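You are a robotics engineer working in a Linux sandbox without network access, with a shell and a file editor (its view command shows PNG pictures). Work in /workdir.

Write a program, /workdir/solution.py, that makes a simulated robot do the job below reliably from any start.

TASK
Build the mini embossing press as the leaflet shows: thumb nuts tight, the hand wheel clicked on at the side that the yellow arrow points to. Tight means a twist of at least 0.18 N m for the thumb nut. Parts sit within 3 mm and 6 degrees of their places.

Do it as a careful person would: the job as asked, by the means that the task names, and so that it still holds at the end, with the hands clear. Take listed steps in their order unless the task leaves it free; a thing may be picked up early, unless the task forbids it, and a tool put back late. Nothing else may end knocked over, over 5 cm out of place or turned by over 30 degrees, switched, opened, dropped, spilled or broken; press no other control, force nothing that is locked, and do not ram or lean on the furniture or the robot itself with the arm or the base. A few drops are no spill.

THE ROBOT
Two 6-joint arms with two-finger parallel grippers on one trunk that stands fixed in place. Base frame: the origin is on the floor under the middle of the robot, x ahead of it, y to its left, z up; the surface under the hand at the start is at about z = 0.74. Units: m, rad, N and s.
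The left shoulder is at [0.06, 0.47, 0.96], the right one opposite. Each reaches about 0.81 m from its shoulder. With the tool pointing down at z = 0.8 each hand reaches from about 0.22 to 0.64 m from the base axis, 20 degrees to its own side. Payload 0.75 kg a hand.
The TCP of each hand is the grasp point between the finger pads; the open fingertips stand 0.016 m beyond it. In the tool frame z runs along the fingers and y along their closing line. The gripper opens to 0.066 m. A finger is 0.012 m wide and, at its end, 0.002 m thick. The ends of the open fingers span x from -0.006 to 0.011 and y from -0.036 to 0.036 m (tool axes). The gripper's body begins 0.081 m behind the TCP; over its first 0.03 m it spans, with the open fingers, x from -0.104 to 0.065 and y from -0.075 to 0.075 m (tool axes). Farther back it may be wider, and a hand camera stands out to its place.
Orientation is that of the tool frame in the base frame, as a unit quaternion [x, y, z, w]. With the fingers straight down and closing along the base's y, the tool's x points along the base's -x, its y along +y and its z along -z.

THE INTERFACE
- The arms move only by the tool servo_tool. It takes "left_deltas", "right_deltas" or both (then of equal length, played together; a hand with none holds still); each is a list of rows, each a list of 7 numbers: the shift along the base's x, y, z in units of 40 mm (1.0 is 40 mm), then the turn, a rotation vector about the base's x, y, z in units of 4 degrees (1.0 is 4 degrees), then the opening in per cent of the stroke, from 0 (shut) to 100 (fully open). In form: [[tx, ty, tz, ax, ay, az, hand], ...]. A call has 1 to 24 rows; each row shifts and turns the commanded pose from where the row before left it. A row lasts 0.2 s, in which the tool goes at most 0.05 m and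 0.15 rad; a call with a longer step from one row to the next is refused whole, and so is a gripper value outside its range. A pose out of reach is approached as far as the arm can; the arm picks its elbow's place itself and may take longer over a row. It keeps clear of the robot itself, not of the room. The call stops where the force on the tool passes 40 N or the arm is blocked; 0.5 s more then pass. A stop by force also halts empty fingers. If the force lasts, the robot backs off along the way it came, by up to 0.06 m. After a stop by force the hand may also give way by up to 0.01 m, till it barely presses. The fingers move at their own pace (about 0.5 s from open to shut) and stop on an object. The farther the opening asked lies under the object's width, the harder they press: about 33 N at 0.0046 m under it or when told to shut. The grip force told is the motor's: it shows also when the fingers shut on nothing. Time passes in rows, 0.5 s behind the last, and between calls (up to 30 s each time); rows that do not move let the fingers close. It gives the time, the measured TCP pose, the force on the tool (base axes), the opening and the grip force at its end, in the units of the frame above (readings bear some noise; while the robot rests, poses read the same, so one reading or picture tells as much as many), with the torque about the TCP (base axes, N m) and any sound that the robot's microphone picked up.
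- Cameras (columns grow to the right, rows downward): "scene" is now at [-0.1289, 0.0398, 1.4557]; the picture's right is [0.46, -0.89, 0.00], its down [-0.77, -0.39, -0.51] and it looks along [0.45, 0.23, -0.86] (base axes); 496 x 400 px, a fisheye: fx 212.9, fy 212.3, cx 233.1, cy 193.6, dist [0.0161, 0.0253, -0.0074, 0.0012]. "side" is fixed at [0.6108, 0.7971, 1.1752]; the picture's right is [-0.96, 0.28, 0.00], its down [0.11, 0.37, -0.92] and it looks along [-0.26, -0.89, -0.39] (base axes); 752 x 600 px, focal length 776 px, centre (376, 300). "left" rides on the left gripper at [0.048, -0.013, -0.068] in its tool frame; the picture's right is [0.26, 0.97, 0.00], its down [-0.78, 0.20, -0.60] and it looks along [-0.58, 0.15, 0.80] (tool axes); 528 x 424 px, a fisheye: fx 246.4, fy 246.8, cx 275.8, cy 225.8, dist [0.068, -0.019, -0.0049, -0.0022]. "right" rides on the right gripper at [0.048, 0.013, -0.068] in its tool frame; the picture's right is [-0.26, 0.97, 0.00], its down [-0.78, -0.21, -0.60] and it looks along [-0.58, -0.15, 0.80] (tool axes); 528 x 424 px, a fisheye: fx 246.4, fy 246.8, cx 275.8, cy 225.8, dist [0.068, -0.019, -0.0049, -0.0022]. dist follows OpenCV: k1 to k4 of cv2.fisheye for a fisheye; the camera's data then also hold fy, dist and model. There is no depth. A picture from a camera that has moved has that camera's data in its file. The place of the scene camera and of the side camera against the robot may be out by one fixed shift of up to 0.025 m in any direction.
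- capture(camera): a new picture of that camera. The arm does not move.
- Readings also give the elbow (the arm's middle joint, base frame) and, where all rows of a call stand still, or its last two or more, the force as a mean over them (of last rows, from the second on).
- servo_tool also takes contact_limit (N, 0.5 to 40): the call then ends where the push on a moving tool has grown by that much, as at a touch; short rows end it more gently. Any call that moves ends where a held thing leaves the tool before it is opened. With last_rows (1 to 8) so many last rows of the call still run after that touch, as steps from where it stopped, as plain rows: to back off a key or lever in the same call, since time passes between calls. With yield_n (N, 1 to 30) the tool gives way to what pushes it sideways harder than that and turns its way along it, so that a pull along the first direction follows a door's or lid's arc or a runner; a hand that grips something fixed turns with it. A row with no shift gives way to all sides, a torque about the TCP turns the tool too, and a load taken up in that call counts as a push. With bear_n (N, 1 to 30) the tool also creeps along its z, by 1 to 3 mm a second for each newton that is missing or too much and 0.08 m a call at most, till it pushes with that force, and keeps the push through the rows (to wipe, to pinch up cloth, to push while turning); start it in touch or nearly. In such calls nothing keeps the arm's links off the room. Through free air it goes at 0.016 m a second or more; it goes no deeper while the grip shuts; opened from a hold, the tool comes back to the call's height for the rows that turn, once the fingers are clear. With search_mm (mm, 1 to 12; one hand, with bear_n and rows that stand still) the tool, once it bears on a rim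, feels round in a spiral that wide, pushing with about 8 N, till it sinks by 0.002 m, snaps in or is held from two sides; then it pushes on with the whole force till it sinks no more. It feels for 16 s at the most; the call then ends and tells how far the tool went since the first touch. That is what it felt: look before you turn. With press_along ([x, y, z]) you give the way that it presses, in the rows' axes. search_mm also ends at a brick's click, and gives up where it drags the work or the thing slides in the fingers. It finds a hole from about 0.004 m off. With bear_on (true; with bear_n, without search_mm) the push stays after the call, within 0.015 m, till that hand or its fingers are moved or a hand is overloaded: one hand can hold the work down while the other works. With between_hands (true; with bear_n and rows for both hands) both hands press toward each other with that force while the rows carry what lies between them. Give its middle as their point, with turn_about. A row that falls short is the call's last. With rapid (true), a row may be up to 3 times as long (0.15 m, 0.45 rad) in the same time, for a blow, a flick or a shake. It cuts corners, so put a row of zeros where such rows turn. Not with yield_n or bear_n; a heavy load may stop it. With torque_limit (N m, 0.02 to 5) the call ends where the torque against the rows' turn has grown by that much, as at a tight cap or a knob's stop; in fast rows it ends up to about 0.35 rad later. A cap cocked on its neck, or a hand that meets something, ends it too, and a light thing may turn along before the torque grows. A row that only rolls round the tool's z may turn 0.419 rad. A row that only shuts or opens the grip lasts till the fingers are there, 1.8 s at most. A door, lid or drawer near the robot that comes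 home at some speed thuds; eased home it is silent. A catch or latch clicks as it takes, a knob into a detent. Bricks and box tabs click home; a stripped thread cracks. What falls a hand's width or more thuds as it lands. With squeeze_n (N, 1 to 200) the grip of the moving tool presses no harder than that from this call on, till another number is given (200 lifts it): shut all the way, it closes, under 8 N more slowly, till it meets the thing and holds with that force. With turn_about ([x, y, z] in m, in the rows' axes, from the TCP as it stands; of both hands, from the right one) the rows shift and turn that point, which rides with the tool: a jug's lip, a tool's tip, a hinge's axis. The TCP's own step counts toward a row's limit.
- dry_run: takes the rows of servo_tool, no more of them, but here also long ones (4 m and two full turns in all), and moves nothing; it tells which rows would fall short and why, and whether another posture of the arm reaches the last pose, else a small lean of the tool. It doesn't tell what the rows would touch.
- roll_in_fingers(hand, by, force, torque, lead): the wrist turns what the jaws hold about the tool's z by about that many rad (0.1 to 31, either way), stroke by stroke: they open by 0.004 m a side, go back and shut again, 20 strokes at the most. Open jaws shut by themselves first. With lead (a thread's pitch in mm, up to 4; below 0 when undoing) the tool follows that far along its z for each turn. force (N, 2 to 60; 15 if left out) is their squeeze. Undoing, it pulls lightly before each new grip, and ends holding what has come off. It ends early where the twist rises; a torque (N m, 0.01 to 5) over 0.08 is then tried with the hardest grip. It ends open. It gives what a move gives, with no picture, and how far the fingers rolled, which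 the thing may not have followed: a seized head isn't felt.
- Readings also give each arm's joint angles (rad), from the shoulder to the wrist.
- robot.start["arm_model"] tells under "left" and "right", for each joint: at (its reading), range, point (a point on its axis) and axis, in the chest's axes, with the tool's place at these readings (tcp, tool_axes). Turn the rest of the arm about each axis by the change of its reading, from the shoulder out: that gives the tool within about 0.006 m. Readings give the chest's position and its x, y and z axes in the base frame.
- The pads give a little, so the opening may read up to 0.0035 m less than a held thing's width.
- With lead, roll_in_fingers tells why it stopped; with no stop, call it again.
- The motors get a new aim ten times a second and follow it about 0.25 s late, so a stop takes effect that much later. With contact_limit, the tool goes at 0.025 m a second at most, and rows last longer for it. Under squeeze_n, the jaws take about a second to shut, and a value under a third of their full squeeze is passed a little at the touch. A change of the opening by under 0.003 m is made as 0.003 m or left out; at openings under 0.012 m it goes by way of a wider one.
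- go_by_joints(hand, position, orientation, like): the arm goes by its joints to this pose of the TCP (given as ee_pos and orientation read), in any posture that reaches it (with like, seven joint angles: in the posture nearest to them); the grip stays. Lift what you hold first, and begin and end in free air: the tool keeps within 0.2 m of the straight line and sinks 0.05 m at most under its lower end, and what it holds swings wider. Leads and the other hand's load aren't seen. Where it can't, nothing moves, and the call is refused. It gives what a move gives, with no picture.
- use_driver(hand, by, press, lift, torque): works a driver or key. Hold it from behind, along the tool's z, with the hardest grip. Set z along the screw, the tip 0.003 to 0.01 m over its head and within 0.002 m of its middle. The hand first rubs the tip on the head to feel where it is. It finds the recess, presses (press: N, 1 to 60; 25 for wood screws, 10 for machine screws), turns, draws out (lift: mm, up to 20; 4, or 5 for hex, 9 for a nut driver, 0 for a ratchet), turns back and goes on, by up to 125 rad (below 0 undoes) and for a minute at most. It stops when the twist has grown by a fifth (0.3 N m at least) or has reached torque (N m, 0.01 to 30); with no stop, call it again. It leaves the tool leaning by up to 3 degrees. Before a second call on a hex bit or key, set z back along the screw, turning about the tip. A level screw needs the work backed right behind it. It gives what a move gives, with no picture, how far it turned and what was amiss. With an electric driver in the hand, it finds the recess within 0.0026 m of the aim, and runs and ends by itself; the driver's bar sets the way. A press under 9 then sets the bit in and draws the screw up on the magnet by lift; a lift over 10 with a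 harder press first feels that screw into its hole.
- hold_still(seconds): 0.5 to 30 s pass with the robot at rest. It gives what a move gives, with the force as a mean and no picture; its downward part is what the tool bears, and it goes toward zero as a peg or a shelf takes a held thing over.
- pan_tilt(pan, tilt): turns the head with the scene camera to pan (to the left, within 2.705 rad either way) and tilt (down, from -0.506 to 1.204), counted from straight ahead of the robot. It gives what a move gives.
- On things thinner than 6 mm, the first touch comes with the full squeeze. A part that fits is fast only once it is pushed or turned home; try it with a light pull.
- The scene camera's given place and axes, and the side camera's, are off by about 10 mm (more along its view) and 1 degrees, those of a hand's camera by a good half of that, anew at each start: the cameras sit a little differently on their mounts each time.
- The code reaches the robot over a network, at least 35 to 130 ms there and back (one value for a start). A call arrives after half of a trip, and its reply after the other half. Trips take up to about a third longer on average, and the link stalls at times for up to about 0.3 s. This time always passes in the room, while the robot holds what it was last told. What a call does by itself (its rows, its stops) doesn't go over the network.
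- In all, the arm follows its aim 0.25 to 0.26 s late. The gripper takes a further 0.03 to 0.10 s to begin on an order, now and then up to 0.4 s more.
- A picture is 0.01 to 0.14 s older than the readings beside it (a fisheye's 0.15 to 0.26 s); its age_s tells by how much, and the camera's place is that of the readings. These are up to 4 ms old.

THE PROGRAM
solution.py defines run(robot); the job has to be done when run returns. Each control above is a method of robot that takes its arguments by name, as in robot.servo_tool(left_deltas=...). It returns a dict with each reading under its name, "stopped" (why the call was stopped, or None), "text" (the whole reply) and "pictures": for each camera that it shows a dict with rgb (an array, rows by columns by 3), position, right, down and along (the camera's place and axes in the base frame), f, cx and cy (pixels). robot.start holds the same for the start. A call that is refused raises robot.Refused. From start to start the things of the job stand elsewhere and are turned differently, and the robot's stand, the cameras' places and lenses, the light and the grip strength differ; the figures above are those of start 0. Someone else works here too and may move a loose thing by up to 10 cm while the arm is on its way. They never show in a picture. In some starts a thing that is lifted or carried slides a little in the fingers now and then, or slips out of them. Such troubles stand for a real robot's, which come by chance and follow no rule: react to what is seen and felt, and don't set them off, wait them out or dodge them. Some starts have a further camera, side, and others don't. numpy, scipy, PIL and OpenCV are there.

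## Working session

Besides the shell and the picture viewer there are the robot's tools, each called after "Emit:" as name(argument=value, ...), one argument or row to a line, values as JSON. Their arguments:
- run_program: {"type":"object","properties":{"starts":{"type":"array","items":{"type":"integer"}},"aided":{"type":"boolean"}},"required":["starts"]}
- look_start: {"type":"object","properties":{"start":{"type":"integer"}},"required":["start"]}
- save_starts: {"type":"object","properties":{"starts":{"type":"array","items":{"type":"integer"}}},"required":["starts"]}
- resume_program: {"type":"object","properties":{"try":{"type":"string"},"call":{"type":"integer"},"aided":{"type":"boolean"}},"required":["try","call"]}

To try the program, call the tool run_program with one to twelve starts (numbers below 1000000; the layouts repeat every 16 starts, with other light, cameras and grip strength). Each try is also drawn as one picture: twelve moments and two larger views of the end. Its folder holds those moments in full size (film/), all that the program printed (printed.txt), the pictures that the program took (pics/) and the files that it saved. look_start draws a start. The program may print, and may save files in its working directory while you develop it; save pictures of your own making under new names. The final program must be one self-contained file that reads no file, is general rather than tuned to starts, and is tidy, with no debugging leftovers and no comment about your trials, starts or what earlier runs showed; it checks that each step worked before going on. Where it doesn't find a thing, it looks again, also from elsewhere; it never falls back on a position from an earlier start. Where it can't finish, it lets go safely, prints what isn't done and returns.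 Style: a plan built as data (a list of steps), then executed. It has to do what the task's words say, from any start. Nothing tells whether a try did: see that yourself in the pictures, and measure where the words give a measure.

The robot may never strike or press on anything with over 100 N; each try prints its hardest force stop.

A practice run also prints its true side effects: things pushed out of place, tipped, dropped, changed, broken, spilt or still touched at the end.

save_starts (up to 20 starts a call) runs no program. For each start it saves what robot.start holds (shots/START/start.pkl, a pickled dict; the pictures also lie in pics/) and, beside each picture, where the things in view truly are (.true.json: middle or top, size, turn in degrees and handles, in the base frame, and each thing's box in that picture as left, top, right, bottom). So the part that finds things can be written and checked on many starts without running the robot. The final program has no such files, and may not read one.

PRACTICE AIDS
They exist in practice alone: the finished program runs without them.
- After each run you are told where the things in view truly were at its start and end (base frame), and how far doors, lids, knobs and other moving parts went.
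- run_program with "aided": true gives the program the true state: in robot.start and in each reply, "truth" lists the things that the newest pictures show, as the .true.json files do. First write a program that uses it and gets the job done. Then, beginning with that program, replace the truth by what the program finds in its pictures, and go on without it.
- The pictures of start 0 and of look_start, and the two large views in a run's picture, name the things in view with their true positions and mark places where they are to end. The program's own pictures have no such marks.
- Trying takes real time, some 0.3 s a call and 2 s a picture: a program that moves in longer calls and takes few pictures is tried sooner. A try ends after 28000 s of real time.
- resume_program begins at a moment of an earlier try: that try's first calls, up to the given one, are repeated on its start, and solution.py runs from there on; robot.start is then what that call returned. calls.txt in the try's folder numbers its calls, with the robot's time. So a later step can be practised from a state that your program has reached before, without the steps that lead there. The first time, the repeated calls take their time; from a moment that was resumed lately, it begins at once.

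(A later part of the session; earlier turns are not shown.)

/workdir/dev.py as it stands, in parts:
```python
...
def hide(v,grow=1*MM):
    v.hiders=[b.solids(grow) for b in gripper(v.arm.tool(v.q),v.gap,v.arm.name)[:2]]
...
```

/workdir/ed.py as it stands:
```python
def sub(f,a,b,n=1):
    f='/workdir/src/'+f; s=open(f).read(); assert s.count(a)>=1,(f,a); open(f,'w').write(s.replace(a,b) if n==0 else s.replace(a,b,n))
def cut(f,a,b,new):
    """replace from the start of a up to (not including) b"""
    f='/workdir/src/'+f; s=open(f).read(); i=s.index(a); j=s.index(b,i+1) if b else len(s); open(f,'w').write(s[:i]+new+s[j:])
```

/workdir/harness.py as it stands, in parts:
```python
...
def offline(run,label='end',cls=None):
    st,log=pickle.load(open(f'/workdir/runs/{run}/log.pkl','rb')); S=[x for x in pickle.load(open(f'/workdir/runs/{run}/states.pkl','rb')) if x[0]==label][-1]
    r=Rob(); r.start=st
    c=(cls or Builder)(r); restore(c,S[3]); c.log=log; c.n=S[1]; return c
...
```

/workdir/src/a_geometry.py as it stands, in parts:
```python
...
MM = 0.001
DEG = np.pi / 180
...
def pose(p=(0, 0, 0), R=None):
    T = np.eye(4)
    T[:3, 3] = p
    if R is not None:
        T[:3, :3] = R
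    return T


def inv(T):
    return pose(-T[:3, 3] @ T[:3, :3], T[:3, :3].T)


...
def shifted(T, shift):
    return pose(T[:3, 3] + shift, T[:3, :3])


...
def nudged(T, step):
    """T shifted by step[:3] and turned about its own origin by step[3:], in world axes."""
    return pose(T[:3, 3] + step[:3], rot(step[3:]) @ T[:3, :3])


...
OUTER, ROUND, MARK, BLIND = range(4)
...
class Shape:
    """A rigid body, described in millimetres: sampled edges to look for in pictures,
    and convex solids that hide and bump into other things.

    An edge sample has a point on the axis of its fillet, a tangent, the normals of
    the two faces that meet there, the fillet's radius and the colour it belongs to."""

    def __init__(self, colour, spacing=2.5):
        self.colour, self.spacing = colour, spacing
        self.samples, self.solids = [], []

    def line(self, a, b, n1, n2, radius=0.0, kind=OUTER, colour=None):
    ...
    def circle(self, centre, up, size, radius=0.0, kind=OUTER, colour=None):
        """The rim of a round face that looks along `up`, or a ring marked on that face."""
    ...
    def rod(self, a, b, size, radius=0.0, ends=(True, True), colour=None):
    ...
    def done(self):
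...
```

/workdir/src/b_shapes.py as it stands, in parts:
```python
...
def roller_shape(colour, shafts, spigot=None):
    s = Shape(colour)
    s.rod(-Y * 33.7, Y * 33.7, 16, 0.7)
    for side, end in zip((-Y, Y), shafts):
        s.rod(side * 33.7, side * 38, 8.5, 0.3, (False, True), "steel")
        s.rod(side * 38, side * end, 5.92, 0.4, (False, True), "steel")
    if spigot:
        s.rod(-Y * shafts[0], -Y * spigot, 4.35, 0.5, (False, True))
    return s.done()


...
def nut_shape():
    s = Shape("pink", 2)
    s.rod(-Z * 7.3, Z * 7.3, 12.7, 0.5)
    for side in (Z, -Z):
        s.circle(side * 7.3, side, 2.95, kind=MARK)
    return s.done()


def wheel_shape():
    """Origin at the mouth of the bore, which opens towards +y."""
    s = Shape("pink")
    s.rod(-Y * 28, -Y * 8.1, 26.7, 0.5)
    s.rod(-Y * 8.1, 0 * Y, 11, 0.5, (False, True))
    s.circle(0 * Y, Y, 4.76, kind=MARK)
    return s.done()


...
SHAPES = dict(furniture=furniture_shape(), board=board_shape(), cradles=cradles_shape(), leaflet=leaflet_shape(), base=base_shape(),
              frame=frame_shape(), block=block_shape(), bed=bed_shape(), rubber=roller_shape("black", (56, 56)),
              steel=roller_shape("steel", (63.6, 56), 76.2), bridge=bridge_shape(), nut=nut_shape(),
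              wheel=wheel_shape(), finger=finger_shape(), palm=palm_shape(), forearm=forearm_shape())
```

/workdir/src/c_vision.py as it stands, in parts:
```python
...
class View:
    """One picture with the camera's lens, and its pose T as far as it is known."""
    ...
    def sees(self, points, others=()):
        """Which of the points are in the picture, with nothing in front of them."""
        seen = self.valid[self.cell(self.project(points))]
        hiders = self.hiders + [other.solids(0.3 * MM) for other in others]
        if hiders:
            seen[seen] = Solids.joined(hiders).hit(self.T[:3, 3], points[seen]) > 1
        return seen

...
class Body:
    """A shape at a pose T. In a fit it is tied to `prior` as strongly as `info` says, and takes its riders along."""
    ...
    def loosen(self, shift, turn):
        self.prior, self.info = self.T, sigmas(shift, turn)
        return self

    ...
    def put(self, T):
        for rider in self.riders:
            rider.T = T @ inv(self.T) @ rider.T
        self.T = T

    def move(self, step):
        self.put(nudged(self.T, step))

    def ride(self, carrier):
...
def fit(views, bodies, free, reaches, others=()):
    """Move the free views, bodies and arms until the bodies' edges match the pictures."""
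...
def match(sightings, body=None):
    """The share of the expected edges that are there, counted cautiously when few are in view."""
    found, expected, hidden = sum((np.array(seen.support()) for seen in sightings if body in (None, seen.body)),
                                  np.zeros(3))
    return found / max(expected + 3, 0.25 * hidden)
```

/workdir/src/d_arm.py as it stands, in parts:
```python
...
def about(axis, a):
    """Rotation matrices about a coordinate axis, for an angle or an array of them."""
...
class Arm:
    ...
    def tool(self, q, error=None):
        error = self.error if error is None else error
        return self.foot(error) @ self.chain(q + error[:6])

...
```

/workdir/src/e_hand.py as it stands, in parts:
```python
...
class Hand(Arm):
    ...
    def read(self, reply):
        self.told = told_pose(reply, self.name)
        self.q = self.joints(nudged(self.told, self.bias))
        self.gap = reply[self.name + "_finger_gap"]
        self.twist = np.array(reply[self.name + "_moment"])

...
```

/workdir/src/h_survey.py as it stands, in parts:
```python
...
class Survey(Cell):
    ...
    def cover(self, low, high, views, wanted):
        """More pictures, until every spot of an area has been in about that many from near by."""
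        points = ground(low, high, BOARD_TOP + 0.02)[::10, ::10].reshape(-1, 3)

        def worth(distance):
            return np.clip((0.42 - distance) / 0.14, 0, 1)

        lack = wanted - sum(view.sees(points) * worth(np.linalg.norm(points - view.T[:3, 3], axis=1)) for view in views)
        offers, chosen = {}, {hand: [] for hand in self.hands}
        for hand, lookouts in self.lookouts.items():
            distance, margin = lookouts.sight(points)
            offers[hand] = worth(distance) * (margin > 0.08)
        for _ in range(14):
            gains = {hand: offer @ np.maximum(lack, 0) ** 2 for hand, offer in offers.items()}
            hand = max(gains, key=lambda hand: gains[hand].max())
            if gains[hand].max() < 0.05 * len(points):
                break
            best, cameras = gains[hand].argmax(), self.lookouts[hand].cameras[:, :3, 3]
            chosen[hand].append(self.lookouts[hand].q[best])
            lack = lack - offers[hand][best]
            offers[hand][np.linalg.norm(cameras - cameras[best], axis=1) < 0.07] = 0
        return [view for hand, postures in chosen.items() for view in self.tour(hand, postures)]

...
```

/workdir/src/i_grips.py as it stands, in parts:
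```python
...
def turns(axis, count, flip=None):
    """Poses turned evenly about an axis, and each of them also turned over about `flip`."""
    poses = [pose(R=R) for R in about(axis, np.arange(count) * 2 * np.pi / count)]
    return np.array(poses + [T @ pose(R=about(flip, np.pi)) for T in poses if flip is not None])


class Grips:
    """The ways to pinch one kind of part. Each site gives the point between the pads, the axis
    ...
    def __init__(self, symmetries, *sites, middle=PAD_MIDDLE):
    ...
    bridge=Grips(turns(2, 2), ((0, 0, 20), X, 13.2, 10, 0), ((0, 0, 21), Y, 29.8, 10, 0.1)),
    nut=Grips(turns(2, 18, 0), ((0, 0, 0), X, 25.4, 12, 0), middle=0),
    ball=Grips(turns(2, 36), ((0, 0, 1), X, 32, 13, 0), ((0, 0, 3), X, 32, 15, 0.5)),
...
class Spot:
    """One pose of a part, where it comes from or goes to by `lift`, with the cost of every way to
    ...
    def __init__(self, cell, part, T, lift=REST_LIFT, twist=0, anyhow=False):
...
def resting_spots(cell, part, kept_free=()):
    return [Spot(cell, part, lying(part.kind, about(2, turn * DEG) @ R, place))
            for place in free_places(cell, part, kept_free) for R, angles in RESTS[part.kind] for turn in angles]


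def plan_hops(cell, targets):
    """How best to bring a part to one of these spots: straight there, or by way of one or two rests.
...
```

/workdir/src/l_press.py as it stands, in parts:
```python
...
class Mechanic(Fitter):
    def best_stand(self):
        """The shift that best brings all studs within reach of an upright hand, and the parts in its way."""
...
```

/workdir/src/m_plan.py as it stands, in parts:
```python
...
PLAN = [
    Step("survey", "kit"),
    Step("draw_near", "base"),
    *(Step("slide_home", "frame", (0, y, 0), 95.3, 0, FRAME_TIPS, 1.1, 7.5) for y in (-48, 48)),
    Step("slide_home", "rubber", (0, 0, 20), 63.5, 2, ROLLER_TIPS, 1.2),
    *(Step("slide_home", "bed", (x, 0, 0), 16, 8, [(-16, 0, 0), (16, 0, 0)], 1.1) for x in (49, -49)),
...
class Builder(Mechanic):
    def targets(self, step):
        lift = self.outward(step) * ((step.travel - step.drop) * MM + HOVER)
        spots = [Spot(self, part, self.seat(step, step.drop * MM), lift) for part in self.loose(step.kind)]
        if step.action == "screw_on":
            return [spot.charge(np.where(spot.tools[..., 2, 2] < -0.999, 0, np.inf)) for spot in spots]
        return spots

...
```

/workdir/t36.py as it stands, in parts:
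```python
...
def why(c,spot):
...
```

```bash
cd /workdir && python - <<'E'
from ed import *
sub('h_survey.py','lack = wanted - sum(view.sees(points) * worth(np.linalg.norm(points - view.T[:3, 3], axis=1)) for view in views)',
 'lack = np.full(len(points), float(wanted))\n        for view in views:\n            lack -= view.sees(points) * worth(np.linalg.norm(points - view.T[:3, 3], axis=1))')
sub('a_geometry.py','''    def __init__(self, colour, spacing=2.5):
        self.colour, self.spacing = colour, spacing
''','''    def __init__(self, colour, spacing=2.5, axle=0 * Z):
        self.colour, self.spacing, self.axle = colour, spacing, axle
''')
sub('a_geometry.py','''    and convex solids that hide and bump into other things.
''','''    and convex solids that hide and bump into other things. It looks the same when turned about its axle.
''')
sub('c_vision.py','''        self.put(nudged(self.T, step))
''','''        axle = self.T[:3, :3] @ self.shape.axle
        self.put(nudged(self.T, step - np.r_[0 * Z, axle * (axle @ step[3:])]))
''')
sub('b_shapes.py','    s = Shape(colour)\n','    s = Shape(colour, axle=Y)\n')
sub('b_shapes.py','    s = Shape("pink")\n','    s = Shape("pink", axle=Y)\n')
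cut('b_shapes.py','    s = Shape("pink", 2)','def wheel_shape','''    s = Shape("pink", 2, axle=Z)
    s.rod(-Z * 3.5, Z * 7.5, 12.5)
    s.rod(-Z * 7.5, -Z * 3.5, 9, 0.3, (True, False))
    for side in (Z, -Z):
        s.circle(side * 7.5, side, 2.95, kind=MARK)
    return s.done()


''')
sub('i_grips.py','nut=Grips(turns(2, 18, 0), ((0, 0, 0), X, 25.4, 12, 0), middle=0)','nut=Grips(turns(2, 18), ((0, 0, 0), X, 25.6, 12, 0), middle=0)')
E
cat > t49.py <<'E'
from t27 import *
from t36 import why
c=offline('016_start0'); print(open('runs/016_start0/notes.txt').read().split('Traceback')[0][-700:])
sh,bl=c.best_stand(); print(sh,[b.T[:3,3] for b in bl])
for b in bl:
    print(b.T); print(why(c,Spot(c,b,b.T)))
    R=resting_spots(c,b,[Body('base',shifted(c.base.T,sh*k)) for k in (.5,1)]); print([r.T[:2,3] for r in R])
    for r in R[:3]: print(why(c,r))
E
OMP_NUM_THREADS=1 python t49.py
cat > t47.py <<'E'
from dev import *
import dev
def mk(r,zb,zt,bore):
    s = Shape("pink", 2, axle=Z); s.rod(Z * zb, Z * zt, r); s.rod(-Z * 7.5, Z * zb, 9, 0.3, (True, False)); s.circle(Z * zt, Z, bore, kind=MARK); return s.done()
D=[]
for run in ('016_start11','016_start15'):
    c=offline(run,11); R=c.hands[1]
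    hops,_=plan_hops(c,c.targets(PLAN[11])); hop=hops[0]; part=hop.source.part
    caps=[i for i,e in enumerate(c.log) if e[0]=='capture' and i>=c.n and e[1]['camera']=='right']
    for k,i in enumerate(caps[:4]):
        v=View(c.log[i][2]['pictures']['right'],R); v.gap=24*MM if k>=2 else 41*MM; hide(v); T=R.tool(v.q)
        D.append((k,v,T@pose(12*MM*Z,about(0,np.pi)) if k>=2 else part.T,T))
for par in [(12.5,-3.5,7.5,2.95),(12.5,-4.5,7.5,2.95),(12.5,-2.5,7.5,2.95),(12.7,-3.5,7.5,2.95),(12.3,-3.5,7.5,2.95),(12.5,-3.5,7.5,2.7),(12.5,-3.5,7.5,3.2)]:
    SHAPES['nut']=mk(*par); m=[]; o=[]
    for k,v,T0,T in D:
        b=Body('nut',T0).loosen(2*MM,1*DEG); S=fit([v],[b],[b],(9,5,3,2)); m.append(match(S))
        if k==2: o.append((inv(T)@b.T)[:3,3]/MM)
    print(par,np.array(m),round(np.mean(m),3),*o)
E
OMP_NUM_THREADS=1 python t47.py
```

```text
MARK 1 51 128.7 cpu 54 15:49
DRAW [-0.1  -0.02  0.  ] ['nut', 'nut'] 129 51
  locate nut 0.86 0.86 [-0.   -0.11  0.68] [-1.31  0.23 -1.09] False
   trim [-1.92  0.33  0.57] [ 0.09  0.01 -0.07]
   trim [ 0.6  -1.4   0.78] [ 0.07  0.02 -0.07]
   trim [ 0.32 -0.19  0.38] [ 0.49 -0.04 -0.21]
  locate nut 0.83 0.83 [-0.26  0.08  0.09] [ 0.38  1.09 -4.59] False
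   trim [ 1.09  0.4  -0.08] [-0.1  -0.34  0.14]
  gap 24.1 25.4
  locate nut 0.66 0.34 [ 0.1   0.01 -0.38] [-2.92  0.08  0.01] True
  locate nut 0.69 0.26 [-1.38  0.57 -4.71] [-0.19 -1.3   0.01] True
   trim [-0.05 -0.01 -0.77] [ 0.    0.29 -0.05]
  locate nut 0.91 0.91 [ 1.08 -0.88 -0.13] [ 0.49  1.42 -5.84] False

[-0.1  -0.02  0.  ] [array([0.3 , 0.07, 0.76])]
[[ 0.72  0.39  0.58  0.3 ]
 [ 0.66 -0.12 -0.74  0.07]
 [-0.22  0.91 -0.34  0.76]
 [ 0.    0.    0.    1.  ]]
L reach 238 ok 42 (0.0 g49 t7) (0.0 g71 t7) (0.0 g72 t6) (0.0 g48 t6) | R reach 132 ok 46 (0.1 g74 t15) (0.1 g46 t15) (0.1 g45 t20) (0.1 g75 t20)
[array([0.32, 0.13]), array([0.41, 0.15]), array([ 0.39, -0.09]), array([0.43, 0.23]), array([ 0.32, -0.28])]
L reach 326 ok 20 (0.4 g30 t0) (0.4 g90 t0) (0.4 g29 t6) (0.4 g91 t6) | R reach 38 ok 10 (0.6 g96 t36) (0.6 g24 t36) (0.6 g97 t42) (0.6 g23 t42)
L reach 334 ok 20 (0.4 g90 t0) (0.4 g30 t0) (0.4 g29 t6) (0.4 g91 t6) | R reach 8 ok 4 (0.8 g97 t42) (0.8 g23 t42) (1.1 g24 t36) (1.1 g96 t36)
L reach 54 ok 10 (0.6 g25 t30) (0.6 g95 t30) (0.6 g94 t24) (0.6 g26 t24) | R reach 306 ok 20 (0.4 g90 t0) (0.4 g30 t0) (0.5 g29 t6) (0.5 g91 t6)
(12.5, -3.5, 7.5, 2.95) [0.85 0.84 0.75 0.79 0.87 0.87 0.77 0.71] 0.806 [-0.39 -0.11 12.35] [-0.62  0.36 13.49]
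(12.5, -4.5, 7.5, 2.95) [0.82 0.79 0.69 0.76 0.85 0.83 0.72 0.67] 0.767 [-0.85 -0.22 12.88] [-1.08  0.36 14.06]
(12.5, -2.5, 7.5, 2.95) [0.86 0.85 0.76 0.72 0.88 0.89 0.75 0.71] 0.802 [ 0.23  0.05 11.65] [-0.04  0.43 12.8 ]
(12.7, -3.5, 7.5, 2.95) [0.85 0.83 0.76 0.77 0.88 0.89 0.79 0.73] 0.813 [-0.63 -0.05 12.74] [-1.18  0.15 14.39]
(12.3, -3.5, 7.5, 2.95) [0.84 0.84 0.75 0.76 0.87 0.86 0.75 0.72] 0.798 [ 0.16 -0.09 11.52] [-0.17  0.44 12.77]
(12.5, -3.5, 7.5, 2.7) [0.85 0.83 0.73 0.74 0.86 0.86 0.74 0.69] 0.787 [-0.45 -0.18 12.5 ] [-0.55  0.04 13.56]
(12.5, -3.5, 7.5, 3.2) [0.84 0.83 0.77 0.75 0.84 0.85 0.74 0.72] 0.794 [-0.61 -0.13 12.54] [-0.78  0.37 13.57]
```

```bash
cd /workdir && ls && wc -l src/*.py && cat build.sh x4.py harness.py ed.py
```

```text
__pycache__
build.sh
bundle.py
cal
cal0.py
cal10.pkl
colours.npy
crop.py
dev.py
ed.py
grid0.py
harness.py
kin0.py
lag.pkl
lib0.py
mont.py
o1.txt
o2.txt
o3.txt
old_b_shapes.py
old_c_vision.py
old_d_arm.py
pics
plot.py
runs
shots
solution.py
src
start0
t1.py
t10.py
t11.py
t12.py
t13.py
t14.py
t15.py
t16.py
t17.py
t18.py
t19.py
t2.py
t20.py
t21.py
t22.py
t23.py
t24.py
t25.py
t26.py
t27.py
t28.py
t29.py
t3.py
t30.py
t31.py
t32.py
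t33.py
t34.py
t35.py
t36.py
t37.py
t38.py
t39.py
t4.py
t40.py
t41.py
t42.py
t43.py
t44.py
t45.py
t46.py
t47.py
t48.py
t49.py
t5.py
t6.py
t7.py
t8.py
t9.py
trims.pkl
v
vis0.py
x1.py
x2.py
x3.py
x4.py
x5.py
x6.py
   245 src/a_geometry.py
   179 src/b_shapes.py
   280 src/c_vision.py
   129 src/d_arm.py
   180 src/e_hand.py
   116 src/f_search.py
   207 src/g_cell.py
   193 src/h_survey.py
   204 src/i_grips.py
   126 src/j_handle.py
   164 src/k_fit.py
   124 src/l_press.py
    60 src/m_plan.py
  2207 total
#!/bin/bash
# usage: build.sh extra.py
cd /workdir; cat src/*.py harness.py $1 > solution.py; python -m py_compile solution.py && wc -l solution.py
RESUME=None
def run(robot):
    cell=resumed(robot,*RESUME) if RESUME else Builder(Tap(robot)); done=[]
    try:
        for n,step in enumerate(PLAN):
            if RESUME and n<RESUME[1]: continue
            if n: mark(cell,n)
            cell.perform(step)
            done.append(step.kind[:2])
    except Exception: print(traceback.format_exc()[-100:]); note(traceback.format_exc())
    print(*done); finish(cell)
import pickle, time, traceback, os, io
class Tap:
    """development only: records calls"""
    def __init__(self,robot,n0=0): self.r=robot; self.start=robot.start; self.Refused=robot.Refused; self.log=[None]*n0; self.t=robot.start.get('t',0)
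    def __getattr__(self,n):
        def f(**k):
            r=getattr(self.r,n)(**k); self.log.append((n,k,r)); self.t=r.get('t',self.t)
            for l in r.get('text','').split('\n'):
                if 'sound' in l.lower() or 'heard' in l.lower() or 'click' in l.lower(): note('   SOUND',len(self.log),l)
            if r.get('stopped'): note('   STOPPED',len(self.log),r['stopped'])
            return r
        return f
    def save(self): pickle.dump((self.start,self.log),open('log.pkl','wb'))
NOTES=open('notes.txt','w') if __name__!='dev' else None
def note(*a):
    print(*a,file=NOTES,flush=True)
np.set_printoptions(precision=2,suppress=True,linewidth=200)
def state(cell):
    T=cell.things
    return dict(hands=[{k:v for k,v in vars(h).items() if k not in ('load','hop')} for h in cell.hands],loads=[T.index(h.load) if h.load else None for h in cell.hands],
        things=[(b.kind,b.T,T.index(b.carrier) if b.carrier else None) for b in T],
        extra={k:v for k,v in vars(cell).items() if k in ('low','high')})
def restore(cell,S):
    cell.things=[Body(k,T) for k,T,c in S['things']]
    for b,(k,T,c) in zip(cell.things,S['things']):
        if c is not None: b.ride(cell.things[c])
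    for h,d,l in zip(cell.hands,S['hands'],S['loads']): vars(h).update(d); h.load=None if l is None else cell.things[l]
    vars(cell).update(S['extra']); cell.base=cell.known('base')[0]
    for l in cell.lookouts.values(): l.update(cell.base.T[0,3]+0.1)
STATES=[]
def mark(cell,label):
    STATES.append((label,len(cell.robot.log),cell.robot.t,state(cell))); note('MARK',label,len(cell.robot.log),round(cell.robot.t,1),'cpu',round(time.process_time()),time.strftime('%H:%M'))
class Rob:
    t=0; log=[]
def offline(run,label='end',cls=None):
    st,log=pickle.load(open(f'/workdir/runs/{run}/log.pkl','rb')); S=[x for x in pickle.load(open(f'/workdir/runs/{run}/states.pkl','rb')) if x[0]==label][-1]
    r=Rob(); r.start=st
    c=(cls or Builder)(r); restore(c,S[3]); c.log=log; c.n=S[1]; return c
def resumed(robot,run,label,cls=None):
    c=offline(run,label,cls); tap=Tap(robot,c.n); tap.start=c.robot.start; c.robot=tap; del c.log; return c
def finish(cell):
    mark(cell,'end'); pickle.dump(STATES,open('states.pkl','wb')); cell.robot.save()
def sub(f,a,b,n=1):
    f='/workdir/src/'+f; s=open(f).read(); assert s.count(a)>=1,(f,a); open(f,'w').write(s.replace(a,b) if n==0 else s.replace(a,b,n))
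def cut(f,a,b,new):
    """replace from the start of a up to (not including) b"""
    f='/workdir/src/'+f; s=open(f).read(); i=s.index(a); j=s.index(b,i+1) if b else len(s); open(f,'w').write(s[:i]+new+s[j:])
```

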